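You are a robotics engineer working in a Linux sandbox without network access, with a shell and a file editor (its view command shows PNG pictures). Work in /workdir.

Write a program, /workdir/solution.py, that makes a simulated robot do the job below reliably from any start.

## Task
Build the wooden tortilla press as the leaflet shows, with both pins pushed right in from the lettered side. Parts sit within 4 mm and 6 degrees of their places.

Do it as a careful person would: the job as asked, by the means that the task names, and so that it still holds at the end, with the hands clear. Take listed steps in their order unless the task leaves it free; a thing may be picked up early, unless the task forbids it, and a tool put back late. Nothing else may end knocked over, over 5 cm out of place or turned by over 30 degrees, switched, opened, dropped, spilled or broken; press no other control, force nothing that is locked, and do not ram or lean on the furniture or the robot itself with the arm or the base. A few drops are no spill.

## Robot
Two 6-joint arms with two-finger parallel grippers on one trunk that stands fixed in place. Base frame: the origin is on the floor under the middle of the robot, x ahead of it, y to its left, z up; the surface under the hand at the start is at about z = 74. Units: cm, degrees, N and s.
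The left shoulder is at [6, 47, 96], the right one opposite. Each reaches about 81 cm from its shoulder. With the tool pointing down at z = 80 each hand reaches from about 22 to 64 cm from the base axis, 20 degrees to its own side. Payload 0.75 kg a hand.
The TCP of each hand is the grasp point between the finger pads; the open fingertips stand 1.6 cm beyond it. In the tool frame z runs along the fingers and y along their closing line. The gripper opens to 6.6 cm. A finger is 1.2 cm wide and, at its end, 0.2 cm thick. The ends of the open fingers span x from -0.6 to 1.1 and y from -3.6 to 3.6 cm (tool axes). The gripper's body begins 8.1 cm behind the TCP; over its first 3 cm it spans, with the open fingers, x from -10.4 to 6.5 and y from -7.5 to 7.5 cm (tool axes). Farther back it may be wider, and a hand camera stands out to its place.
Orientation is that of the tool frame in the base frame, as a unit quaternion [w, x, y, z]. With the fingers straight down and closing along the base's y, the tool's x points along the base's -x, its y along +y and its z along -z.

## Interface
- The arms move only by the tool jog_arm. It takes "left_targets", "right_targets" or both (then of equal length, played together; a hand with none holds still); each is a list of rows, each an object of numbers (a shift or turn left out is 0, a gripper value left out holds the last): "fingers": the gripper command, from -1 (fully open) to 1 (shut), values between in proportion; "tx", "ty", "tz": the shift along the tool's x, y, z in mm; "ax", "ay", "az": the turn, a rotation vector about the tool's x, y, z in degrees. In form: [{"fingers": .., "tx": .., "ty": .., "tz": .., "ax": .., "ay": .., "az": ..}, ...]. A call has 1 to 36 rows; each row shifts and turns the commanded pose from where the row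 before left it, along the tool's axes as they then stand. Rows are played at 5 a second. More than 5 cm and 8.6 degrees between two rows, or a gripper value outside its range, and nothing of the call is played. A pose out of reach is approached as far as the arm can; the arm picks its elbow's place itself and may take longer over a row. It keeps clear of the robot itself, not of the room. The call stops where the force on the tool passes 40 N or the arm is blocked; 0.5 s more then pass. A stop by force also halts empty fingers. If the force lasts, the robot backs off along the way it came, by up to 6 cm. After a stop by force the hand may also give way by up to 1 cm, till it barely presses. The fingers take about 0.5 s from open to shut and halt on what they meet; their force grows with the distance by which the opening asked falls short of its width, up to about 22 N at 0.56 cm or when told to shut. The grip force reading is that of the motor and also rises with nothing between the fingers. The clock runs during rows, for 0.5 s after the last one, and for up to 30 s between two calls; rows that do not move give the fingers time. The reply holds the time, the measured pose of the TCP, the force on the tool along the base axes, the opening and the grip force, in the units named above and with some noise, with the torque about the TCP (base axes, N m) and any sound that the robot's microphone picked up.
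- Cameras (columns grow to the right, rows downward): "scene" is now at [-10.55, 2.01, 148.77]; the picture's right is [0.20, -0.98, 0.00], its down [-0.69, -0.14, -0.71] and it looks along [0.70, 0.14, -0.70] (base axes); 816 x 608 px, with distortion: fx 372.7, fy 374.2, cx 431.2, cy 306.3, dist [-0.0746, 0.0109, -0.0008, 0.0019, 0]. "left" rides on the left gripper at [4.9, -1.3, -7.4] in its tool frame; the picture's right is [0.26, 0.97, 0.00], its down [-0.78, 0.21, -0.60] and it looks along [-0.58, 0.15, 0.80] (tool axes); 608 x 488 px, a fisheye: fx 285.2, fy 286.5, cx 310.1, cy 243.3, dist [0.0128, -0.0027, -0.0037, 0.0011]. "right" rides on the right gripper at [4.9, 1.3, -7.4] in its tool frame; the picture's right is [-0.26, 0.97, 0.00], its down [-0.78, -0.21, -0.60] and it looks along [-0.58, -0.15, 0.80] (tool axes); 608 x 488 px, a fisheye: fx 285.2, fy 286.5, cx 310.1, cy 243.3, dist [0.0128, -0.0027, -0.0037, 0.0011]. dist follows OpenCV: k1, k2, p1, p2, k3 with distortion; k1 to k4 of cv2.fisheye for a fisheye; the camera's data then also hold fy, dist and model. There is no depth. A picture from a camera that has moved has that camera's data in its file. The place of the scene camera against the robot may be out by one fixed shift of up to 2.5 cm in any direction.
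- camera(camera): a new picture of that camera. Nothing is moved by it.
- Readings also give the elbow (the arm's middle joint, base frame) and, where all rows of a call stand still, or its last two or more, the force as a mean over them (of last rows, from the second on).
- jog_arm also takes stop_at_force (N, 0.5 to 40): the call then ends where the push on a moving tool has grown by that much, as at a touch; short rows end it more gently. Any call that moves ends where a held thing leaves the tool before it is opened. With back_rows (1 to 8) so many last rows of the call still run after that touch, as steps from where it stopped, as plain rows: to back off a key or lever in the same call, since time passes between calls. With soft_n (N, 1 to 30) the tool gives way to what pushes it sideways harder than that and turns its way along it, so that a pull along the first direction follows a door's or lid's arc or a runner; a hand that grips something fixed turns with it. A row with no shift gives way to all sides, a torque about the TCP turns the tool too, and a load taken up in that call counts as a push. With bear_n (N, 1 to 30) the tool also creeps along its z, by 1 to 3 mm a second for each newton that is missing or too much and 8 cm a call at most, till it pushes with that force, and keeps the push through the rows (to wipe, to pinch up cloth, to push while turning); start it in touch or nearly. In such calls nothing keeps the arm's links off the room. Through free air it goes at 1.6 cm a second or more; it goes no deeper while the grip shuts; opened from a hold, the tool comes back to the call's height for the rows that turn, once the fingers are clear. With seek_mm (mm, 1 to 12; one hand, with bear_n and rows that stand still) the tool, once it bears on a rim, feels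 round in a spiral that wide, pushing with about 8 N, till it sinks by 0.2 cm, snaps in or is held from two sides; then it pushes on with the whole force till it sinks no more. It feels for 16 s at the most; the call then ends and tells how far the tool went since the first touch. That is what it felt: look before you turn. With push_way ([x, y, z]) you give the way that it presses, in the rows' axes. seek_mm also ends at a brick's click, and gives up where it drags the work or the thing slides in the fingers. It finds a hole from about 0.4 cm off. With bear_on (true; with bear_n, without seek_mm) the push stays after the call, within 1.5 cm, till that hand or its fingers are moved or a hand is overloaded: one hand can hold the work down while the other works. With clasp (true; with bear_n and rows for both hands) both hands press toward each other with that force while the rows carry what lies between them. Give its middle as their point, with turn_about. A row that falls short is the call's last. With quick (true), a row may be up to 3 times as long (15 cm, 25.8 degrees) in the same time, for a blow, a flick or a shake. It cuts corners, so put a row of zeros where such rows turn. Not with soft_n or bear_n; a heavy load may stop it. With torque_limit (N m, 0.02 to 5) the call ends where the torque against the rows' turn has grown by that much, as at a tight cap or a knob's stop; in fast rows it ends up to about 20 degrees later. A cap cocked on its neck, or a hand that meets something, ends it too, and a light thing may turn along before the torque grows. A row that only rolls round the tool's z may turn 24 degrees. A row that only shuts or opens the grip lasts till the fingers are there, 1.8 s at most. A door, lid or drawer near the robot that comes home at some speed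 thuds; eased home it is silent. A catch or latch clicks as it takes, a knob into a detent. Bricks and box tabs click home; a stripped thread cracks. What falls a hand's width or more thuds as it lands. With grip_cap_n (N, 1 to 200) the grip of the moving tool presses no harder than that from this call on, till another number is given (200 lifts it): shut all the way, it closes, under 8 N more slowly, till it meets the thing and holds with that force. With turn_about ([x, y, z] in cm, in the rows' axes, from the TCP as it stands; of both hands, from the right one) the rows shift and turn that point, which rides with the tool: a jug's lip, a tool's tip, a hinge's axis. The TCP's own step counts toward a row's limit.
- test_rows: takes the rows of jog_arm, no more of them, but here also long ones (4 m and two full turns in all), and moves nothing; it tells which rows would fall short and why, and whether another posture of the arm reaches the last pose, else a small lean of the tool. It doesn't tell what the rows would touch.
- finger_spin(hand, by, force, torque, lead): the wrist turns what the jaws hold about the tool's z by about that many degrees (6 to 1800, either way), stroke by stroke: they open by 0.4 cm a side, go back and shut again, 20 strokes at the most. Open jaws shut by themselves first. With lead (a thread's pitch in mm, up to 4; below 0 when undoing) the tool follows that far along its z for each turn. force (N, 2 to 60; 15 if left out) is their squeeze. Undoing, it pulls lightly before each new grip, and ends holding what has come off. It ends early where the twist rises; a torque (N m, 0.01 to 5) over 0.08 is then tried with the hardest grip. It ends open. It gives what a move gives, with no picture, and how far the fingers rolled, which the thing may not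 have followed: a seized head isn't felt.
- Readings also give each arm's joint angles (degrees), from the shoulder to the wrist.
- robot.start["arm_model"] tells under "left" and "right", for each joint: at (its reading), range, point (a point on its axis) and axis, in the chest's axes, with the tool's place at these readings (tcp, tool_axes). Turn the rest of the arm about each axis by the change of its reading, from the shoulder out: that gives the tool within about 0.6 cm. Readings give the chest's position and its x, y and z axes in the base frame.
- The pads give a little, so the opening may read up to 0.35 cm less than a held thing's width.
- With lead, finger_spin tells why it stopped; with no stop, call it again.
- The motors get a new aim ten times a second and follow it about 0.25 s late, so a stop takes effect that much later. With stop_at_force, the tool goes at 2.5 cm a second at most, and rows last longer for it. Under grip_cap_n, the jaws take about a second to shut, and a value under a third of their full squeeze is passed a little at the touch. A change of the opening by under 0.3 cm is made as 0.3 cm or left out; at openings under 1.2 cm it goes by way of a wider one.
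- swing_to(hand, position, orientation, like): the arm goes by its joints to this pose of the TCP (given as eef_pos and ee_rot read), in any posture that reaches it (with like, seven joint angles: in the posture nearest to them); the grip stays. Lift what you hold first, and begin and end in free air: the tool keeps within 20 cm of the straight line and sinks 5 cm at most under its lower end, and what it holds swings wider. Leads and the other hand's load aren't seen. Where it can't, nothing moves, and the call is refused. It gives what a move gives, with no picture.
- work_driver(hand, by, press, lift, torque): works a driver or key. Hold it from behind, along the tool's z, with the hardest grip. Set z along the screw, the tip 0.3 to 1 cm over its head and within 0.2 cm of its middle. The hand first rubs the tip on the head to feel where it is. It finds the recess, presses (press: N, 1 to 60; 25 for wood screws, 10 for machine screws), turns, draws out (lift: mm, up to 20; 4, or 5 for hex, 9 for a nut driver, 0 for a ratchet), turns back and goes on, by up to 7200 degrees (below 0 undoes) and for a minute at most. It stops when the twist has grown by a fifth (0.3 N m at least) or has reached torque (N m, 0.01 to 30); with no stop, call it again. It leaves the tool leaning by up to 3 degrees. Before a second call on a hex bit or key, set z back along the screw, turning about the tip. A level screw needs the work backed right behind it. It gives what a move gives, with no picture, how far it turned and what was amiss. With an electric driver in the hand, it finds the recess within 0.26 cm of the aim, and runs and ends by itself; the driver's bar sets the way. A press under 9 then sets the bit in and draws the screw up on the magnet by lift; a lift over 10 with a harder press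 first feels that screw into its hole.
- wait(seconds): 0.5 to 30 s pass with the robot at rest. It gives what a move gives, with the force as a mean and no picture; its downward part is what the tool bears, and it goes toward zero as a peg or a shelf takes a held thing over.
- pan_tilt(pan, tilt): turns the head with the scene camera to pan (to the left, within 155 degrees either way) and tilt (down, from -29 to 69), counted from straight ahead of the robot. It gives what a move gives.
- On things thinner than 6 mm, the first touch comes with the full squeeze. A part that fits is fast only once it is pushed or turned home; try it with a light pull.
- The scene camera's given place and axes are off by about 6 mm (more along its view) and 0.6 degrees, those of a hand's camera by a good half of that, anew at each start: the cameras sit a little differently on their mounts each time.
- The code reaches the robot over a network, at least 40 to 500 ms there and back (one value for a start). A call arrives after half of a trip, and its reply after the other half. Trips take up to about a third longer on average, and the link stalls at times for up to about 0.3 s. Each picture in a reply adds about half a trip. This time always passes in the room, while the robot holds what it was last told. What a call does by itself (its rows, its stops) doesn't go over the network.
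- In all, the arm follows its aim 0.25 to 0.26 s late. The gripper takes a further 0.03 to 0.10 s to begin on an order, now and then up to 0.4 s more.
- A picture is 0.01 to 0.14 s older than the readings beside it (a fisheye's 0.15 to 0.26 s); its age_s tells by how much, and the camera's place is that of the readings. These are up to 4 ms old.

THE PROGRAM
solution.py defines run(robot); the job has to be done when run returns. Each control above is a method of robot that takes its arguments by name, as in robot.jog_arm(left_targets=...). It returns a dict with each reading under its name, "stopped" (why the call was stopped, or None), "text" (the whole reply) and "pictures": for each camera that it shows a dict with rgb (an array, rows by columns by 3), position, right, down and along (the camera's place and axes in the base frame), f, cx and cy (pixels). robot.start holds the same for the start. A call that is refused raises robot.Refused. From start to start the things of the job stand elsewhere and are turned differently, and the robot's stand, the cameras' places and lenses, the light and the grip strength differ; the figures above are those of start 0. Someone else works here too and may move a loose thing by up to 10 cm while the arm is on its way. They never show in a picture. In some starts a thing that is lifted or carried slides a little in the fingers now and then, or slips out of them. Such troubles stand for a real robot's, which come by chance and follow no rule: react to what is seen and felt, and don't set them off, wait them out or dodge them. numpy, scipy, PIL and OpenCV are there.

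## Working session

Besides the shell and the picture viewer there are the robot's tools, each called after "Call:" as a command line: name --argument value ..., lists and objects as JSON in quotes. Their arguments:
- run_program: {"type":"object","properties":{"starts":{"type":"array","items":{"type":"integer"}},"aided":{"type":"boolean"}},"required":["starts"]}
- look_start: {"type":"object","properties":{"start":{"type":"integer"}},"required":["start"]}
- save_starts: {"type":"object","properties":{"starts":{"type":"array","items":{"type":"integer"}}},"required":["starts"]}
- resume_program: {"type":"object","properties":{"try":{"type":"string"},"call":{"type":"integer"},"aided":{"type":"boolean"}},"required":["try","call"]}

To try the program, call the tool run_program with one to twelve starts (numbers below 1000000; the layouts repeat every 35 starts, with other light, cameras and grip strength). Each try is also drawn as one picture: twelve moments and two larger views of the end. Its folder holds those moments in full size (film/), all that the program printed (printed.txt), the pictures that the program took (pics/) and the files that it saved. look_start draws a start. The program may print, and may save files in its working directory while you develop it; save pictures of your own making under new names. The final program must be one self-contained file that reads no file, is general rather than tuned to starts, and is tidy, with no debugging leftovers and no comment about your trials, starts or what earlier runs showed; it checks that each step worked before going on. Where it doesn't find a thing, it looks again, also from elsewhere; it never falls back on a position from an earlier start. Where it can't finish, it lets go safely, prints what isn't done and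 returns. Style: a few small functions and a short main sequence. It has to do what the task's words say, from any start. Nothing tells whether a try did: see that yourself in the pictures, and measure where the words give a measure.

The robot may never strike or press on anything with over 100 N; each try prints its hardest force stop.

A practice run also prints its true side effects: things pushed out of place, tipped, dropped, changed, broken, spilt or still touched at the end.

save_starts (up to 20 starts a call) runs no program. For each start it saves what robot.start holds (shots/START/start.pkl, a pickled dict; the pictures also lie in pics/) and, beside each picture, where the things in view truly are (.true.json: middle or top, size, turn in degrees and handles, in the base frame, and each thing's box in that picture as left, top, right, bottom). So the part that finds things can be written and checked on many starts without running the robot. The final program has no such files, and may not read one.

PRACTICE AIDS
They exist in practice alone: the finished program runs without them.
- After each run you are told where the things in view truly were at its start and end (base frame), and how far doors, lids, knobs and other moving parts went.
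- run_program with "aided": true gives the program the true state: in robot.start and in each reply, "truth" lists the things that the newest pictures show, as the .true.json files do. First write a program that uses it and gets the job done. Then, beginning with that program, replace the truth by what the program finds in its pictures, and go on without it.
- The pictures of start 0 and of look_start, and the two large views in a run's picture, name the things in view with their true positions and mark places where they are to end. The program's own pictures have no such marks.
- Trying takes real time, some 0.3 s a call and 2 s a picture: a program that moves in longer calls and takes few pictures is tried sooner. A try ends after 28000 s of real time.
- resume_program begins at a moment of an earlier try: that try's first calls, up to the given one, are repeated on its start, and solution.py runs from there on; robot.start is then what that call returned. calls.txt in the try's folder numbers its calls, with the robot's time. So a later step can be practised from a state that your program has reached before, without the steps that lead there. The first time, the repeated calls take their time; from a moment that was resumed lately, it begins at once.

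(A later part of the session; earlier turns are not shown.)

```bash
cd /workdir && cat src/g_job.py; cat dbg.py; cat build.py
```

```text
# ---------------------------------------------------------------- looking

def check(view, thing, enough=0.7):
    """Measures a thing on the table, searching wider if need be; it counts as lost if it isn't near its place."""
    world, doubts = view.world, [lying(0.1, 0.4), lying(1, 4), lying(1, 40)][:2 + ("post" in thing.kind)]
    thing.lost = not view.measure(thing, *doubts, enough=enough) or mistaken(view, thing, thing.pose())
    if thing is world.base and not thing.lost:
        world.lettered = np.clip(world.lettered + lettering(view), -1.5, 1.5)


def see(view, thing, enough=0.7):
    if thing.carrier:
        return see_press([view])
    check(view, thing, enough)
    if thing.lost:
        raise Trouble(f"the {thing.kind} is not where it was")


def see_held(view, arm):
    """Measures the load in the hand; False if it should show well but doesn't."""
    doubts = (0.04, 0.02, 0.04, 0.2, 0.5, 0.2), (0.5, 0.1, 0.5, 2, 8, 2)
    in_view = view.edges_seen(arm.load).mean() > 0.4
    return view.measure(arm.load, *doubts[:1 + in_view], enough=0.62) or not in_view


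def see_press(views):
    """Measures the base and the parts in it, beginning with what shows best."""
    base, doubts = views[0].world.base, (lying(0.07, 0.3), lying(1, 4), lying(3, 12))
    sights = [(view.edges_seen(t).sum(), view, t) for view in views for t in (base, *view.world.seated())]
    sights.sort(key=lambda sight: -sight[0])
    for edges, view, thing in sights:
        if edges > 25 and view.measure(thing, *doubts[:3 if edges > 80 else 1], enough=0.65, moved=base):
            doubts = ()
    if doubts and sights[0][0] > 80:
        base.lost = True
        raise Trouble("the base is not where it was")


def go_and_see(arm, points, azimuth, busy=()):
    """Takes the camera to where it sees these points, if there is such a place."""
    T = vantage(arm, points, azimuth, busy)
    dbg.log("vantage", arm.name, T if T is None else six(T @ DOWN))  #D
    if T is not None:
        arm.grip(OPEN)
        arm.travel(T)
    return T is not None


def views_round(world, points, azimuths):
    """Views of some points on the base, from each hand in turn."""
    for arm in world.arms:
        arm.other().park()
        for azimuth in azimuths:
            if go_and_see(arm, put(world.base.pose(), points), azimuth * arm.side):
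                yield arm.look()


def views_of_table(world):
    """Views from the head, then from the hands."""
    yield world.look(0)
    for arm, azimuth in itertools.product(world.arms, (180, 90)):
        for y in 10, 35:
            if go_and_see(arm, grid([32, 52], arm.side * (y + np.array([-10, 10])), [TABLE + 9]), arm.side * azimuth):
                yield arm.look()
        arm.park()
    yield from map(world.look, (25, -25))


def take_stock(view, enough):
    """Checks the things on the table that are in view, and searches for those that are lost."""
    world = view.world
    for thing in world.known():
        if thing.carrier is None and thing.kind != "leaflet" and view.edges_seen(thing).mean() > 0.45:
            check(view, thing, 0.65)
    for thing in world.things:
        if thing.lost:
            for other in world.known():
                view.picture.blank(other.shape, inv(view.eye()) @ other.pose())
            find(view, thing, enough)


def survey(world):
    """Makes sure where all things are."""
    for enough in 0.74, 0.6:
        for view in views_of_table(world):
            take_stock(view, enough)
            if not any(thing.lost for thing in world.things):
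                return
    raise Trouble("can't find: " + ", ".join(thing.kind for thing in world.things if thing.lost))


def get_bearings(world):
    """Each hand looks at the base from three sides, which tells the errors of its arm and the lettered side."""
    for view in views_round(world, grid([-11, 0, 11], [-8.7, 8.7], [1.5, 3]), (180, 130, 70)):
        see(view, world.base)
        for thing in world.known():
            if thing.kind not in ("base", "leaflet") and view.edges_seen(thing).mean() > 0.7:
                check(view, thing)
    world.site = world.base.pose()


def inspect(world):
    """Measures anew how all the parts sit in the press."""
    for part in world.seated():
        part.loosen(PLAY[part.kind])
    for view in views_round(world, grid([-12, 12], [-6.7, 4.5], [4, 9]), (170, 100)):
        see_press([view])
    world.inspected = True
    dbg.inspected(world)  #D


# ---------------------------------------------------------------- handling

def take_hold(arm, thing, grasp):
    width, planned = width_in(grasp, thing.kind), thing.pose()
    arm.other().park()
    arm.grip(OPEN)
    arm.travel(raised(planned @ grasp, 6))
    see(arm.look(), thing)
    change = six(inv(planned) @ thing.pose())
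    if norm(change[:3]) > 1.5 or norm(change[3:]) > 12:
        raise Trouble(f"the {thing.kind} lies otherwise than it seemed")
    arm.slide(raised(thing.pose() @ grasp, 3.5))
    see(arm.look(), thing, 0.62)
    arm.grip(width + (1.4 if thing.kind == "base" else 2))
    arm.reach(raised(thing.pose() @ grasp, 3.2), 0.2)
    arm.reach(thing.pose() @ grasp, 0.15, tries=3)
    arm.grip(0)
    dbg.log("gripped", thing.kind, arm.opening, width)  #D
    if not width - 0.5 < arm.opening < width + 0.3:
        raise Trouble(f"the fingers missed the {thing.kind}")


def pick(arm, thing, grasp):
    take_hold(arm, thing, grasp)
    arm.origin = thing.pose()
    thing.settle(thing.pose(), (0.2, 0.15, 0.2, 1, 2, 1.5), arm, (0, 0, 0))
    arm.bear(thing)
    arm.slide(raised(arm.pose(), 3.5), speed=1.2)
    if not see_held(arm.look(), arm):
        raise Trouble(f"the {thing.kind} is not in the hand as it should be")


def release(arm):
    arm.grip(min(arm.opening + 1.2, OPEN))
    arm.slide(raised(arm.pose(), 4.5), speed=1.2)


def let_go(arm, T, doubt, carrier=None):
    """Stops bearing and pushing, opens and withdraws; the thing is expected to stay at T."""
    arm.load.settle(T, doubt, carrier)
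    arm.bear(None)
    arm.slide(arm.pose(), free=False)
    release(arm)


def carry_to(arm, T):
    """The tool pose that puts the held thing at T."""
    return T @ inv(arm.load.pose()) @ arm.pose()


def set_down(arm, spot):
    thing = arm.load
    arm.travel(carry_to(arm, raised(spot, 2.5)))
    see_held(arm.look(), arm)
    arm.reach(carry_to(arm, raised(spot, 1)), 0.2)
    arm.slide(carry_to(arm, raised(spot, -0.2)), speed=0.4, free=False)
    let_go(arm, spot, lying(0.3, 2))
    check(arm.look(), thing)


def hop(world, thing, keep_out=(), limit=np.inf):
    """Lifts a small part to a better spot, if there is one that costs less than the limit."""
    cost, arm, grasp, spot = plan_hop(world, thing, keep_out)
    if cost < limit:
        dbg.log("hop", thing.kind, arm.name, cost, limit, thing.pose()[:2, 3], spot[:2, 3], six(grasp @ DOWN))  #D
        pick(arm, thing, grasp)
        set_down(arm, spot)
    elif limit == np.inf:
        raise Trouble(f"the {thing.kind} can't be moved to a better place")
    return cost < limit


def haul(arm, thing, grasp, poses):
    """Slides a thing that the hand holds through these poses; False if it doesn't follow."""
    arm.slide(*raised(poses @ grasp, 0.15), free=False)
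    thing.settle(flat(arm.pose() @ inv(grasp)), lying(0.4, 4), pivot=(*arm.pose()[:2, 3], TABLE))
    see(arm.look(), thing, 0.6)
    slip = six(inv(thing.pose() @ grasp) @ arm.pose())
    dbg.log("  slip", slip, six(inv(poses[-1]) @ thing.pose()))  #D
    return norm(slip[:3]) < 1.5 and norm(slip[3:]) < 12


def drag(arm, thing, grasp, route):
    """Slides a thing along a route, a stretch at a time, and at last by as much as it lags behind."""
    take_hold(arm, thing, grasp)
    steps = six(inv(route[:-1]) @ route[1:])
    route = np.vstack([route[1:-1] @ pose6((steps[1:] - steps[:-1]) / 4), route[-1:]])
    if all(haul(arm, thing, grasp, route[start:start + 4]) for start in range(0, len(route), 4)):
        haul(arm, thing, grasp, route[-1:] @ inv(thing.pose()) @ route[-1])
    arm.slide(thing.pose() @ grasp, free=False)
    release(arm)
    thing.settle(flat(thing.pose()), lying(0.5, 2))
    see(arm.look(), thing)
    dbg.log("  dragged", six(inv(route[-1]) @ thing.pose()))  #D


def shove(thing, arm, first, last):
    """Pushes a thing with shut fingers, in short taps so that it can right itself in between."""
    reference = thing.carrier or thing
    before = reference.pose()
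    arm.other().park()
    arm.grip(OPEN)
    arm.travel(raised(first, 5))
    see(arm.look(), thing)
    arm.grip(0)
    first, last = reference.pose() @ inv(before) @ np.array([first, last])
    arm.reach(raised(first, 2), 0.2)
    arm.reach(first, 0.15, tries=2, free=False)
    taps, back = between(first, last), pose(0.7 * unit((first - last)[:3, 3]))
    for start, end in zip([first, *back @ taps], taps):
        arm.slide(start, end, speed=0.5, free=False)
        dbg.tapped(arm, end, thing)  #D
    arm.slide(back @ last, raised(back @ last, 5), free=False)
    arm.grip(OPEN)


def rake(world, thing):
    """Pulls a bar nearer that can't be gripped where it lies."""
    plan = plan_rake(world, thing)
    if not plan:
        raise Trouble(f"the {thing.kind} is out of reach")
    arm, first, last = plan
    dbg.log("rake", thing.kind)  #D
    shove(thing, arm, first, last)
    thing.settle(pose(0.4 * (last - first)[:3, 3]) @ thing.pose(), lying(2, 15))
    see(arm.look(), thing)


def make_room(world, room, *without):
    """Moves one of the lighter parts that stand in these clouds of points; False if none does."""
    for thing in sorted(world.loose(), key=lambda t: world.RANK[t.kind]):
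        top = TABLE + thing.shape.top + 1.5
        low = [points[points[:, 2] < top] for points in room if points[:, 2].min() < top]
        movable = thing not in without and thing not in world.obstacles(without[0])
        if movable and covers(thing.pose(), footprint(thing), low, 1.25):
            return (relocate if thing.kind in DRAGS else hop)(world, thing, low)
    return False


def relocate(world, thing, keep_out=()):
    """Makes one move toward the spot that suits a big part best; False if it lies well as it is."""
    plan = plan_drag(world, thing, keep_out)
    if plan is None:
        return False
    arm, grasp, route = plan
    if arm is None:
        rake(world, thing)
    elif not make_room(world, [*put(route, thing.shape.corners), *put(route @ grasp, hand_points(5))], thing):
        dbg.log("drag", thing.kind, arm.name, six(grasp @ DOWN), *[np.r_[T[:2, 3], heading(T)] for T in route[[0, -1]]], len(route))  #D
        drag(arm, thing, grasp, route)
    return True


def withdraw(world):
    """Puts back what a hand still holds and parks both hands, the idle one first."""
    for arm in sorted(world.arms, key=lambda a: (a.load is not None, a.time)):
        if arm.holds():
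            spot = plan_hop(world, arm.load)[3] if "post" in arm.load.kind else None
            set_down(arm, arm.origin if spot is None else spot)
        if arm.load:
            arm.load.settle(arm.load.pose(), lying(1, 5))
            arm.load.lost = True
            arm.bear(None)
        if arm.shut:
            release(arm)
        arm.park()


# ---------------------------------------------------------------- putting a part in

class Insertion:
    """A held part on its way into its seat. Distances count from home along the way out."""
    NOSES = {"plate": [HOLES["plate"], (8, 0, 0)], "lever": [HOLES["lever"]], "pin": [(9, 0, 0)]}
    NUDGES = np.array([(0, 0, 0), (0.2, 0, 0), (-0.2, 0, 0), (0, 0, 0.2), (0, 0, -0.2), (0.35, 0, 0), (-0.35, 0, 0)])

    def __init__(self, arm, seat, goal, grasp):
        self.arm, self.seat, self.goal, self.base = arm, seat, goal, arm.world.base
        self.planned = self.home = goal @ grasp
        self.noses, self.nudge = np.array(self.NOSES.get(seat.kind, [(0, 0, 0.8)])), np.zeros(3)
        self.lift, self.watched = 0.1 * ("post" in seat.kind), False

    def target(self, distance):
        """Where the part should be at this distance, in line with the holes that it meets as they stand."""
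        offset = sum(seat.offset(HOLES[seat.kind]) for seat in self.seat.meets[:2]) * np.array([0.5, 0.5, 0])
        return self.base.pose() @ pose(distance * self.seat.out + offset + (0, 0, self.lift)) @ self.goal

    def miss(self):
        """How far the part still is from home, and how far its nose is beside its way."""
        off = (put(self.arm.load.pose(), self.noses) - put(self.target(0), self.noses)) @ self.base.pose()[:3, :3]
        return (off @ self.seat.out).max(), norm(np.cross(off[0], self.seat.out))

    def needed(self):
        """The tool's pose on the base that puts the part home, as the part is held now."""
        return inv(self.base.pose()) @ carry_to(self.arm, self.target(0))

    def shift(self, distance, aside=0.0):
        return pose(distance * self.seat.out + self.nudge + (0, aside, 0))

    def call_watcher(self):
        """Brings the other hand's camera to where it sees the part meet the posts."""
        arm, gate = self.arm, self.seat.gates[0]
        busy = [carry_to(arm, self.target(distance)) for distance in (0, gate / 2, gate + 3)]
        posts = [seat.part for seat in self.seat.meets if "post" in seat.kind]
        tops = [put(post.pose(), grid([-1.7, 1.7], [-1.2, 1.2], [post.shape.top - 1])) for post in posts]
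        noses = put(self.target(gate), self.noses[0] + grid(*[[-2.1, 2.1]] * 3))
        azimuth = heading(self.base.pose()) + (-50 if arm.side > 0 else 210)
        self.watched = go_and_see(arm.other(), np.vstack([*tops, noses]), azimuth, [*busy, raised(busy[0], 4.5)])

    def views(self):
        return [arm.look() for arm in (self.arm, self.arm.other())[:1 + self.watched]]

    def look(self):
        """Measures the press and the part. The hand sees a pin end-on, so the watcher judges that one."""
        views, pin = self.views(), self.seat.kind == "pin"
        see_press(views)
        if not any(see_held(view, self.arm) for view in (views[::-1] if pin else views[:1])):
            raise Trouble(f"the {self.seat.kind} is not in the hand as it should be")
        if self.watched and not pin:
            views[1].measure(self.arm.load, enough=0.62)
        dbg.state(self)  #D

    def line_up(self, distance, free):
        """Brings the part in line with its way; from then on the hand keeps to that line."""
        for attempt in range(5):
            ahead, beside = self.miss()
            if norm(six(inv(self.planned) @ self.needed())[3:]) > 15:
                raise Trouble(f"the {self.seat.kind} has turned in the fingers")
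            if beside < 0.07 + 0.02 * attempt and distance - 0.2 < ahead < distance + 0.6:
                break
            nose = put(inv(self.arm.pose()) @ self.arm.load.pose(), self.noses)[0]
            T = carry_to(self.arm, self.target(np.clip(ahead, distance, distance + 0.2)))
            self.arm.reach(T, 0.09, nose, 4, free)
            self.look()
< truncated lines 347-377 >
... the part into an opening, in another way each time that it catches."""
        first, narrow = gate == self.seat.gates[0], self.seat.kind != "pin" and gate < 5
        for attempt, nudge in enumerate(self.NUDGES):
            self.nudge = np.array([0, 0, self.lift * (attempt > 2)]) if narrow else nudge
            if first or self.seat.kind == "plate":
                self.line_up(gate + 0.4, first)
            if narrow and attempt % 3:
                self.edge_in(gate, (-1) ** attempt)
            if self.push(gate - 1):
                return
        raise Trouble(f"{self.seat.name} does not go in")

    def push_home(self):
        """Goes the rest of the way; a post ends at the outer wall of its slot, which leaves most room between."""
        self.nudge = np.zeros(3)
        if not (self.push(0.8) or self.push(0.8)):
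            raise Trouble(f"{self.seat.name} sticks")
        for beyond in 0.1, 0.25, 0.4, 0.6:
            if self.move(self.shift(-beyond)) < 0.12:
                break
        if self.lift:
            self.move(raised(self.shift(-beyond, 0.05 * self.seat.at[1, 3]), -0.07))

    def leave(self):
        """Lets go of the part in its seat, and sees how it sits."""
        seat, part, self.lift = self.seat, self.arm.load, 0
        ahead, seat.part = 0 if seat.kind in DRAGS else max(self.miss()[0], 0), part
        let_go(self.arm, self.target(ahead), np.multiply(PLAY[part.kind], 1 + min(ahead, 3)), self.base)
        for other in seat.meets:
            other.part.jog()
        see_press(self.views())
        dbg.seated(self.arm.world, seat, self.goal)  #D

    def run(self):
        """Goes through all openings, or backs out. A pin is left half way, since it jams easily while it is held."""
        arm, seat = self.arm, self.seat
        arm.travel(carry_to(arm, self.target(seat.gates[0] + 1.6)))
        if seat.meets:
            self.call_watcher()
        self.look()
        try:
            for gate in seat.gates:
                self.pass_gate(gate)
            if seat.kind != "pin":
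                self.push_home()
        except Trouble as trouble:
            ahead, held = self.miss()[0], arm.holds()
            if ahead > (0.8 if held and seat.kind in DRAGS else seat.gates[-1] - 0.3):
                if held:
                    arm.slide(self.base.pose() @ self.shift(seat.gates[0] + 1.5) @ self.home, speed=0.7, free=False)
                raise
            print(trouble)
            dbg.log("TROUBLE", trouble)  #D
        self.leave()


def assemble(world, seat):
    """Makes one move toward filling a seat: brings its part within reach, clears the way, or puts the part in."""
    base = world.base.pose()
    room = [put(base, seat.run_in())]
    thing = min(world.loose(seat.kind),
                key=lambda t: choose(world, t, seat)[0] - 2 * covers(t.pose(), footprint(t), room, 1.25))
    cost, arm, grasp, goal = choose(world, thing, seat)
    if relocate(world, thing) if thing.kind in DRAGS else cost > 1.5 and hop(world, thing, room, cost - 0.7):
        return
    if not np.isfinite(cost):
        raise Trouble(f"{seat.name} is out of reach")
    room.append(np.vstack([put(base @ shift @ goal @ grasp, hand_points(5)) for shift in (np.eye(4), seat.outside)]))
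    if not make_room(world, room, world.base, thing):
        dbg.log("choose", seat.name, cost, arm.name, thing.pose()[:3, 3], six(grasp @ DOWN), six(goal))  #D
        pick(arm, thing, grasp)
        Insertion(arm, seat, goal, grasp).run()


def poke(world, seat):
    """Pushes a part that isn't yet in its place, and looks at the result."""
    if seat.pushes_left == 0:
        raise Trouble(f"{seat.name} does not go home")
    seat.pushes_left -= 1
    plan, offset, left = plan_poke(world, seat), seat.offset(POKES[seat.kind]), after_poke(seat)
    dbg.log("poke", seat.name, seat.offset(seat.part.shape.middle), plan and (plan[0].name, six(plan[1] @ DOWN)[3:]))  #D
    if plan:
        world.inspected = False
        shove(seat.part, *plan)
        doubt = np.r_[0.5 * abs(offset - left), 0, 0, 0] + PLAY[seat.kind]
        seat.part.settle(world.base.pose() @ pose(left) @ seat.at, doubt, world.base)
        for other in seat.meets:
            other.part.jog()
        see_press([plan[0].look()])
        dbg.seated(world, seat, seat.at)  #D


def place_base(world):
    """Makes one move toward the best site for the empty base; False once it is there with its lettered side known."""
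    if world.lettered < 0:
        world.base.anchor, world.lettered = world.base.anchor @ about("z", 180), -world.lettered
    if relocate(world, world.base):
        return True
    if world.lettered < 0.45:
        world.site = None
        raise Trouble("can't tell the lettered side")
    return False


def next_step(world):
    """Does what comes next; False if nothing is left to do."""
    survey(world)
    fallen = [thing for thing in world.loose() if thing.fallen()]
    seat = next((seat for seat in world.seats if seat.part is None or seat.wants_push()), None)
    if world.site is None:
        get_bearings(world)
    elif fallen:
        hop(world, fallen[0])
    elif seat and (world.seated() or not place_base(world)):
        world.site = world.base.pose()
        (poke if seat.part else assemble)(world, seat)
    elif not seat and not world.inspected:
        inspect(world)
    else:
        return seat is not None
    return True


def run(robot):
    dbg.start(robot)  #D
    world = dbg.restore(robot) or World(robot)  #D
    #F world = World(robot)
    troubles = []
    for steps_left in range(80, -1, -1):
        try:
            withdraw(world)
            dbg.checkpoint(world)  #D
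            hopeless = steps_left < 3 or len(troubles) > 15 or any(troubles.count(t) > 4 for t in troubles)
            if hopeless or not next_step(world):
                break
        except (Trouble, robot.Refused) as trouble:
            print(trouble)
            dbg.log("TROUBLE", trouble)  #D
            troubles.append(str(trouble))
    left = [seat.name for seat in world.seats if seat.part is None or seat.fault() > 1]
    print("Not done: " + ", ".join(left) if left else "The press is built.")
    dbg.finish(world)  #D
import numpy as np,cv2,pickle,os,sys,time
np.set_printoptions(precision=2,suppress=True,linewidth=200)
S=None; N=[0]; T0=time.time(); TRUTH=[]; NOW=[0.]; SAVE=True; REC=[]
def log(*a):
    with open('log.txt','a') as f: print('%6.1f'%NOW[0],*[('%.2f'%x if isinstance(x,(float,np.floating)) else x) for x in a],file=f)
def start(robot):
    global S
    S=type('S',(),sys._getframe(1).f_globals); os.makedirs('d',exist_ok=True)
def truth(r):
    global TRUTH,PREV
    PREV=TRUTH; TRUTH=r.get('truth') or []; return r
PREV=[]
def true_rel(world,things):
    # true middles in the true base's frame, less the believed ones' seats
    al=TRUTH+PREV; b=[t for t in al if 'base' in t['name']]
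    if not b: return ''
    B=S.on_table(b[0]['centre'][0],b[0]['centre'][1],b[0]['yaw'])
    if B[:3,0]@world.base.pose()[:3,0]<0: B=B@S.about('z',180)
    out=[]
    for th in things:
        m=S.put(th.pose(),[th.shape.middle])[0]; c=[t for t in al if th.kind.split()[0] in t['name'] and 'rest' not in t['name']]
        if not c: continue
        t=min(c,key=lambda t:np.linalg.norm(m-t['centre']))
        if np.linalg.norm(m-t['centre'])>2.5: continue
        p=S.put(np.linalg.inv(B),[t['centre']])[0]; q=S.put(np.linalg.inv(world.base.pose()),[m])[0]
        out.append('%s %.2f %.2f %.2f (e %.2f %.2f %.2f) y%.0f t%s'%(th.kind[:2],*p,*(q-p),(t['yaw']-S.heading(B)+45)%90-45,t['tilt']))
    return ' | '.join(out)
def true_pose(t):
    n=t['name']; x,y,z=t['centre']; T=S.on_table(x,y,t['yaw'])
    for k in('base','short','tall','plate','lever','leaflet','pin rest'):
        if k in n:
            T[2,3]=z-t['size'][2]/2
            if k=='plate': T=T@S.pose((1.7,0,0))
            if k=='leaflet': T=T@S.about('z',90)@S.pose((-9.65,0,0))
            return k+' post'*(k in('short','tall')),T
    if n=='wooden pin': T=T@S.about('z',90)@S.pose((-3.35,0,0)); T[2,3]=z; return 'pin',T
    return None,None
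def seed(world,r,lying):
    for t in r['truth']:
        k,T=true_pose(t); free=[x for x in world.things if x.kind==k and x.anchor is None]
        if free: free[0].settle(T,lying(0.5,2))
def flush():
    if REC:
        v=REC.pop(); im=v.im
        if im.shape[1]==2*608: im=np.ascontiguousarray(im[::-1,::-1])
        for i,t in enumerate(v.notes): cv2.putText(im,t,(5,25+25*i),0,0.8,(0,255,255),2)
        cv2.imwrite('d/%03d.jpg'%v.n,im,[1,88])
def view(v):
    flush(); v.n=N[0]; N[0]+=1; v.notes=['%d t=%.0f'%(v.n,NOW[0])]; REC.append(v)
    v.im=cv2.resize((255*(v.picture.data['rgb'][...,::-1]/255.)**0.7).astype(np.uint8),None,fx=2,fy=2,interpolation=cv2.INTER_CUBIC)
def dots(v,shape,T,others,col):
    for p in (v.picture.outline(shape,T,others)[0]+.5)*2-.5: cv2.circle(v.im,(int(p[0]*8),int(p[1]*8)),9,col,-1,cv2.LINE_AA,3)
def fitted(v,thing,T,error,cov,score,enough):
    o=v.others(thing); dots(v,thing.shape,T@S.pose6(error),o,(0,255,0) if score>=enough else (0,0,255))
    if score<enough: dots(v,thing.shape,T,o,(255,128,0))
    v.notes.append('%s %.2f'%(thing.kind,score))
    log('      pic',v.n,thing.kind,score,'n',len(v.picture.outline(thing.shape,T,o)[0]),'e',error,'sd',np.sqrt(np.diag(cov)))
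    if SAVE: pickle.dump(dict(data=v.picture.data,table=v.picture.table_colour,kind=thing.kind,T=T,error=error,score=score,prior=sys._getframe(1).f_locals.get('prior'),
        others=[(next((k for k,s in S.SHAPES.items() if s is sh),None) or sh.corners[0][1]*-2,U) for sh,U in o]),open('d/%03d_%d.pkl'%(v.n,len(v.notes)-1),'wb')) if score<0.8 else None
    flush(); REC.append(v)
def moved(arm,r):
    NOW[0]=r['time']
    if r['stopped']: log('STOPPED',r['stopped'],r[arm.name+'_contact_force'])
    s=[l for l in r['text'].split('\n') if any(w in l for w in('sound','thud','click','heard','microphone'))]
    if s: log('SOUND',s)
    arm.force=np.array(r[arm.name+'_contact_force'])
def finish(world):
    flush()
    for a in world.arms: log(a.name,'offsets',world.belief.x[a.offsets],np.sqrt(np.diag(world.belief.P))[a.offsets],'bias',a.bias.ravel())
    log('real s',time.time()-T0)
def followed(arm,last,free):
    e=arm.q-last
    if abs(e).max()>1.2 or np.linalg.norm(arm.force)>28: log('    lag',arm.name,e,'F',arm.force,'q',np.round(arm.q))
def state(ins):
    B=ins.base.pose(); a,b=ins.miss(); e=S.six(np.linalg.inv(ins.target(0))@ins.arm.load.pose())
    off=(S.put(ins.arm.load.pose(),ins.noses)-S.put(ins.target(0),ins.noses))[0]@B[:3,:3]
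    g=[s.offset(S.HOLES[s.kind])[:2] for s in ins.seat.meets[:3]]
    if TRUTH: log('    true',true_rel(ins.arm.world,[ins.arm.load]+[s.part for s in ins.seat.meets[:3]]))
    log('    at',off,np.round(e[3:],1),'base',np.r_[B[:2,3],S.heading(B)],*g,'F',np.round(ins.arm.force))
def inspected(world):
    log('INSPECT',*['%s %.2f'%(s.name.replace(' ','').replace('post',''),s.fault()) for s in world.seats if s.part])
    if TRUTH: log('    true',true_rel(world,world.seated()))
def seated(world,seat,goal):
    B=np.linalg.inv(world.base.pose()); T=B@seat.part.pose()
    log('SEATED',seat.name,T[:3,3]-goal[:3,3],np.round(S.six(np.linalg.inv(goal)@T)[3:],1),'base',np.r_[world.base.pose()[:2,3],S.heading(world.base.pose())])
    if TRUTH: log('    true',true_rel(world,[seat.part]+[s.part for s in seat.meets[:3]]))
def tapped(arm,end,thing):
    log('    at tap',(arm.pose()-end)[:3,3]@(thing.carrier or thing).pose()[:3,:3],'F',np.round(arm.force))
def checkpoint(world):
    r=world.robot; world.robot=None
    for a in world.arms: a.robot=None
    def plain(o):
        return {k:v for k,v in o.__dict__.items() if k not in('belief','world','shape','carrier','load','part','tools','cost','robot','meets')}
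    obj=world.things+world.arms
    st=dict(x=world.belief.x,P=world.belief.P,things=[plain(t) for t in world.things],arms=[plain(a) for a in world.arms],
        carriers=[None if t.carrier is None else obj.index(t.carrier) for t in world.things],parts=[None if s.part is None else obj.index(s.part) for s in world.seats],
        world={k:v for k,v in world.__dict__.items() if isinstance(v,(np.ndarray,float,int))})
    world.robot=r
    for a in world.arms: a.robot=r
    q=np.round(np.r_[world.arms[0].q,world.arms[1].q],2)
    os.makedirs('/workdir/tmp/ck',exist_ok=True); pickle.dump(st,open('/workdir/tmp/ck/%s_%.1f.pkl'%(os.getcwd().split('start')[-1],NOW[0]),'wb')); log('CHECKPOINT')
def restore(robot):
    import glob
    t=robot.start['time']
    if t<1: return None
    fs=glob.glob('/workdir/tmp/ck/%s_*.pkl'%os.getcwd().split('start')[-1]); f=min(fs,key=lambda f:abs(float(f[:-4].split('_')[-1])-t)); st=pickle.load(open(f,'rb'))
    NOW[0]=t; log('restored',f)
    st0=robot.start; r=robot.wait(seconds=0.5); r['pictures']={c:robot.camera(camera=c)['pictures'][c] for c in('left','right')}
    class Shim:
        start=r
    w=S.World(Shim); w.robot=robot; obj=w.things+w.arms
    for o,d in zip(obj,st['things']+st['arms']): o.__dict__.update(d)
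    for a in w.arms: a.robot=robot; a.read(r)
    for t,c in zip(w.things,st['carriers']): t.carrier=None if c is None else obj[c]
    for s,p in zip(w.seats,st['parts']): s.part=None if p is None else obj[p]
    w.belief.x,w.belief.P=st['x'],st['P']; w.__dict__.update(st['world'])
    if os.path.exists('/workdir/tmp/reset'):
        w.base.settle(S.flat(w.base.pose()),S.lying(0.3,1))
        for s in w.seats:
            if s.part: s.part.settle(w.base.pose()@s.at,S.PLAY[s.kind],w.base)
    return w
def nearest_truth(kind,T):
    best=None
    for t in TRUTH:
        k,U=true_pose(t)
        if k==kind:
            m=S.SHAPES[k].middle; d=(S.put(T,[m])-S.put(U,[m]))[0]; a=S.heading(T)-S.heading(U); per=180 if k in('base','pin rest') or 'post' in k else 360
            r=np.r_[d,(a+per/2)%per-per/2]
            if best is None or np.linalg.norm(d)<np.linalg.norm(best[:3]): best=r
    return best
def found(view,thing,best):
    if not best: return log('  find',thing.kind,'nothing')
    best=sorted(best,key=lambda b:-b[0]); m=thing.shape.middle; p=lambda T:S.put(T,[m])[0]
    far=[b[0] for b in best if np.linalg.norm(p(b[1])-p(best[0][1]))>3]
    log('  find',thing.kind,best[0][0],'next',far[0] if far else 0.,'at',np.round(p(best[0][1]),1),'up %.1f'%best[0][1][2,2],'yaw %.0f'%S.heading(best[0][1]),'err',nearest_truth(thing.kind,best[0][1]))
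import glob,re,sys
s=''.join(open(f).read() for f in sorted(glob.glob('/workdir/src/[a-z]_*.py')))
if 'final' in sys.argv:
    s=''.join(l for l in s.splitlines(True) if not l.rstrip().endswith('#D'))
    s=s.replace('#F ','')
    s=re.sub(r'dbg\.truth\((.*?\))\)',r'\1',s)
    assert 'dbg' not in s
else:
    s=s.replace('import cv2\n','import os; os.environ["OMP_NUM_THREADS"]=os.environ["OPENBLAS_NUM_THREADS"]="1"; import sys; sys.path.insert(0,"/workdir"); import dbg\nimport cv2\n',1)
open('/workdir/solution.py','w').write(s); print(len(s.splitlines()),'lines')
```

```bash
cd /workdir && grep -n "def line_up" -A 52 src/g_job.py | tail -42; cat sl.py; cat ed.py; ls runs | tail -14; df -h /workdir | tail -1
```

```text
346-            self.look()
347-        self.home = self.needed()
348-
349-    def move(self, *shifts):
350-        """Takes the hand through these shifts from home, and tells how far out the part then is."""
351-        self.arm.slide(*(self.base.pose() @ shift @ self.home for shift in shifts), speed=0.5, free=False)
352-        for seat in self.seat.meets:
353-            seat.part.jog()
354-        self.look()
355-        return self.miss()[0]
356-
357-    def push(self, distance):
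358-        """Moves the part on to this distance in short steps; where it catches, backs off and gives False."""
359-        ahead = self.miss()[0]
360-        steps = np.linspace(ahead, distance, int(abs(ahead - distance) / 1.7) + 2)
361-        if all(self.move(self.shift(a), self.shift(b)) < b + 0.45 for a, b in zip(steps, steps[1:])):
362-            return True
363-        dbg.log("  CAUGHT", self.seat.name, distance)  #D
364-        self.move(self.shift(self.miss()[0] + 0.7))
365-        self.home = pose((self.needed() - self.home)[:3, 3] * abs(self.seat.out)) @ self.home
366-        return False
367-
368-    def edge_in(self, gate, side):
369-        """Leads one edge of the canted part into a narrow gap, presses it to that side and straightens it."""
370-        edge = pose(put(self.goal, self.noses)[0] - 1.5 * self.seat.out + (0, 1.8 * side, 0))
371-        cant = edge @ pose(turn=13 * np.cross(self.seat.out, (0, side, 0))) @ inv(edge)
372-        steps = [self.shift(gate + d, side * aside) @ cant for d, aside in ((0.4, -0.3), (-0.45, -0.3), (-0.45, 0.2))]
373-        dbg.log("  edge in", side)  #D
374-        self.move(*steps, self.shift(gate - 0.55, 0.2 * side))
375-
376-    def pass_gate(self, gate):
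377-        """Moves the part into an opening, in another way each time that it catches."""
378-        first, narrow = gate == self.seat.gates[0], self.seat.kind != "pin" and gate < 5
379-        for attempt, nudge in enumerate(self.NUDGES):
380-            self.nudge = np.array([0, 0, self.lift * (attempt > 2)]) if narrow else nudge
381-            if first or self.seat.kind == "plate":
382-                self.line_up(gate + 0.4, first)
383-            if narrow and attempt % 3:
384-                self.edge_in(gate, (-1) ** attempt)
385-            if self.push(gate - 1):
386-                return
387-        raise Trouble(f"{self.seat.name} does not go in")
import sys,re
# short log: drops good fits and merges reach lines; 'top' keeps only the main events
f=sys.argv[1]; t0=float(sys.argv[2]) if len(sys.argv)>2 else 0; t1=float(sys.argv[3]) if len(sys.argv)>3 else 1e9
out=[]
for l in open(f+'/log.txt'):
    l=l.rstrip(); w=l.split()
    try:
        if not t0<=float(w[0])<=t1: continue
    except: pass
    if len(w)<2 or w[1]=='rival' or w[1]=='mount' or 'offsets' in l or w[1]=='CHECKPOINT': continue
    if 'top' in sys.argv and w[1] in('pic','reach','at','true','vantage','slip','gripped','lag','label','plan','find'): continue
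    if w[1]=='pic':
        sc=float(re.search(r' (-?\d+\.\d\d) n ',l).group(1))
        if sc>=0.68 and 'all' not in sys.argv: continue
        l=l.split(' sd ')[0]
    if w[1]=='reach' and out and 'reach' in out[-1]: out[-1]+=' '+w[2]; continue
    l=re.sub(r' +',' ',l).replace('[ ','[')[:190]
    if not out or out[-1].split()[1:]!=l.split()[1:]: out.append(l)
print('\n'.join(out))
def sub(f,a,b):
    f='/workdir/src/'+f; s=open(f).read(); assert s.count(a)==1,(f,s.count(a),a); open(f,'w').write(s.replace(a,b))
def cut(f,a,b,new):
    f='/workdir/src/'+f; s=open(f).read(); i=s.index(a); j=s.index(b,i+1) if b else len(s); open(f,'w').write(s[:i]+new+s[j:])
A,B,C,D,E,F,G='a_geom.py b_vision.py c_world.py d_arm.py e_survey.py f_plan.py g_job.py'.split()
021_start50
021_start53
022_start59
022_start60
022_start61
022_start62
022_start63
022_start64
022_start65
022_start66
022_start67
022_start68
022_start69
022_start70
/dev/vda        252G  8.1G   74G  10% /
```

```bash
cd /workdir && for s in 60 65; do echo "=== $s"; grep -E "poke|at tap|SEATED pin|INSPECT|TROUBLE|choose pin" -A0 runs/022_start$s/log.txt | cut -c1-200 | tail -60; done
```

```text
=== 60
 760.0     at tap [-0.13 -0.3   0.53] F [12.  5. -4.]
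 763.0     at tap [-0.14 -0.31  0.51] F [12.  4. -3.]
 766.0     at tap [-0.16 -0.3   0.5 ] F [12.  4. -3.]
--
 852.3 poke pin 1 [-0.15 -1.21 -0.04] ('left', array([ -1.43, -11.97, -14.16]))
--
 870.9     at tap [-0.46  0.24  0.07] F [-6.  6.  1.]
 873.2     at tap [-0.44  0.24  0.07] F [-5.  5.  0.]
 875.6     at tap [-0.3   0.01 -0.02] F [-7.  6.  1.]
--
 879.5 SEATED pin 1 [-0.14  0.32 -0.  ] [ 0.  -0.   0.3] base [  45.52   -1.65 -104.06]
--
 884.6 choose pin 2 0.50 right [ 45.85 -35.1   76.2 ] [-1.   0.   0.7  0.  -0.   0. ] [ 9.8  -4.25  9.3   0.    0.   90.  ]
--
 934.1 SEATED pin 2 [ 0.26 -5.54 -0.31] [-0.9 -2.7  0. ] base [  45.49   -1.32 -104.46]
--
 944.7 poke tall post 1 [0.25 0.18 0.  ] ('right', array([33.59, -0.58, 69.35]))
--
 959.0     at tap [ 0.04  0.03 -0.15] F [-9. -5.  3.]
 961.2     at tap [ 0.76  0.46 -0.37] F [-9. -9.  2.]
--
 970.3 poke pin 2 [ 0.14 -5.61 -0.07] ('right', array([ -1.42, -12.12, -14.41]))
--
 986.9     at tap [-0.06 -0.35 -0.  ] F [-6. -6.  2.]
 988.8     at tap [-0.27 -0.66  0.09] F [-7. -6.  2.]
--
 990.8     at tap [-0.41 -1.48  0.14] F [-9. -5.  2.]
 993.0     at tap [-0.21 -0.92  0.11] F [-7. -5.  2.]
--
 996.9 SEATED pin 2 [ 0.1  -4.26 -0.26] [ 0.  0. -0.] base [  46.58   -1.57 -101.65]
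--
1002.1 poke pin 2 [ 0.1  -4.26 -0.26] ('right', array([ -1.06, -12.22, -11.38]))
--
1015.9     at tap [ 0.12 -0.35 -0.08] F [-4. -6.  0.]
1017.9     at tap [-0.05 -0.51 -0.01] F [-6. -7.  1.]
--
1019.8     at tap [-0.29 -1.2  -0.06] F [-9. -6.  3.]
--
1021.8     at tap [-0.42 -1.74 -0.04] F [-11.  -7.   3.]
--
1025.7 SEATED pin 2 [ 0.06 -2.19 -0.1 ] [-0.   0.1  0.4] base [  46.6    -1.51 -101.28]
--
1030.9 poke pin 2 [ 0.04 -2.19 -0.11] ('right', array([ -0.99, -12.3 , -11.12]))
--
1045.4     at tap [ 0.11 -0.08  0.03] F [-5. -6.  1.]
1047.4     at tap [ 0.11 -0.04  0.02] F [-6. -7.  2.]
1049.5     at tap [ 0.27 -0.1  -0.05] F [-5. -6.  1.]
1051.5     at tap [0.22 0.03 0.04] F [-6. -6.  1.]
--
1055.6 SEATED pin 2 [-0.02  0.51 -0.04] [-0. -0. -0.] base [  46.66   -1.53 -101.19]
--
1060.8 poke lever [-0.02  0.25  0.01] ()
--
1060.8 poke lever [-0.02  0.26  0.01] ()
--
1060.8 poke lever [-0.02  0.26  0.01] ()
--
1060.8 poke lever [-0.02  0.26  0.01] ()
--
1098.7 INSPECT short1 0.58 short2 0.47 tall1 0.76 tall2 0.20 plate 0.84 pin1 1.02 lever 0.89 pin2 1.04
=== 65
 729.0     at tap [-0.31  0.5  -0.02] F [-4.  5.  0.]
 731.4     at tap [-0.21  0.33  0.03] F [-5.  5.  1.]
 733.6     at tap [-0.13  0.07 -0.07] F [-6.  6.  1.]
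--
 738.4 SEATED pin 1 [-0.17  0.4  -0.05] [ 0.  -0.1  0.2] base [ 42.48   2.65 -96.73]
--
 743.2 choose pin 2 1.14 right [ 47.4  -13.68  76.2 ] [-1.01 -0.15  0.58 14.91 14.91  1.96] [  9.8   -4.25   9.3  -11.77 -11.77  89.44]
--
 789.9 SEATED pin 2 [ 0.01 -5.4  -0.22] [-0.5 -2.  -0.1] base [ 42.49   2.84 -96.65]
--
 800.6 poke lever [0.24 0.15 0.  ] ('right', array([ 21.59, -25.03,  81.38]))
--
 815.9     at tap [ 0.09 -0.   -0.04] F [-7. -4.  1.]
 817.9     at tap [ 0.17  0.07 -0.02] F [-4. -5.  2.]
--
 827.6 poke pin 2 [ 0.01 -5.49 -0.12] ('right', array([ -0.51, -12.43,  -6.89]))
--
 844.2     at tap [ 0.03 -0.33 -0.01] F [-4. -6.  1.]
 846.2     at tap [-0.1  -0.63  0.01] F [-6. -8.  2.]
--
 848.2     at tap [-0.35 -1.47  0.05] F [-8. -7.  3.]
 850.4     at tap [-0.16 -0.82  0.02] F [-6. -6.  2.]
--
 854.4 SEATED pin 2 [ 0.03 -2.74 -0.15] [ 0. -0.  0.] base [ 43.6    2.91 -93.64]
--
 860.0 poke pin 2 [ 0.03 -2.74 -0.15] ('right', array([-19.25,   0.23, 175.3 ]))
--
 878.9     at tap [-0.53 -1.13  0.57] F [-8. -7.  8.]
 881.1     at tap [-0.22 -0.83  0.03] F [-5. -4.  4.]
 883.1     at tap [-0.29 -0.71  0.01] F [-5. -5.  2.]
 885.1     at tap [ 0.12 -0.2  -0.03] F [-4. -7.  2.]
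--
 889.2 SEATED pin 2 [ 0.02 -4.3  -0.27] [-0.   0.  -1.5] base [ 43.64   2.91 -93.73]
--
 897.8 poke lever [ 0.26  0.04 -0.01] ('right', array([40.93, -5.8 , 76.48]))
--
 914.0     at tap [ 0.06 -0.14  0.02] F [-8. -5.  2.]
 916.0     at tap [ 0.24 -0.03 -0.01] F [-8. -6.  1.]
--
 925.3 poke pin 2 [ 0.18 -4.43 -0.08] ('right', array([ -0.18, -12.46,  -3.6 ]))
--
 940.6     at tap [ 0.13 -0.15  0.14] F [-4. -7.  1.]
 942.6     at tap [-0.1  -0.65  0.08] F [-6. -7.  1.]
--
 944.6     at tap [-0.43 -1.27  0.11] F [-9. -7.  3.]
--
 946.8     at tap [-0.62 -1.82  0.15] F [-10.  -7.   5.]
--
 951.1 SEATED pin 2 [ 0.11 -2.27 -0.15] [0.  0.1 0.6] base [ 43.7    2.89 -93.19]
--
 956.6 poke pin 2 [ 0.08 -2.27 -0.16] ('right', array([ -0.07, -12.59,  -3.21]))
--
 973.0     at tap [ 0.1  -0.19 -0.01] F [-6. -7.  2.]
 975.0     at tap [ 0.15 -0.2  -0.02] F [-5. -7.  0.]
 977.0     at tap [ 0.21  0.03 -0.07] F [-4. -7.  2.]
 979.2     at tap [ 0.25  0.01 -0.05] F [-5. -7.  0.]
--
 983.2 SEATED pin 2 [ 0.01  0.58 -0.07] [ 0. -0. -0.] base [ 43.73   2.89 -93.33]
--
1024.1 INSPECT short1 0.38 short2 0.44 tall1 0.39 tall2 0.32 plate 0.31 pin1 1.16 lever 0.60 pin2 1.17
```

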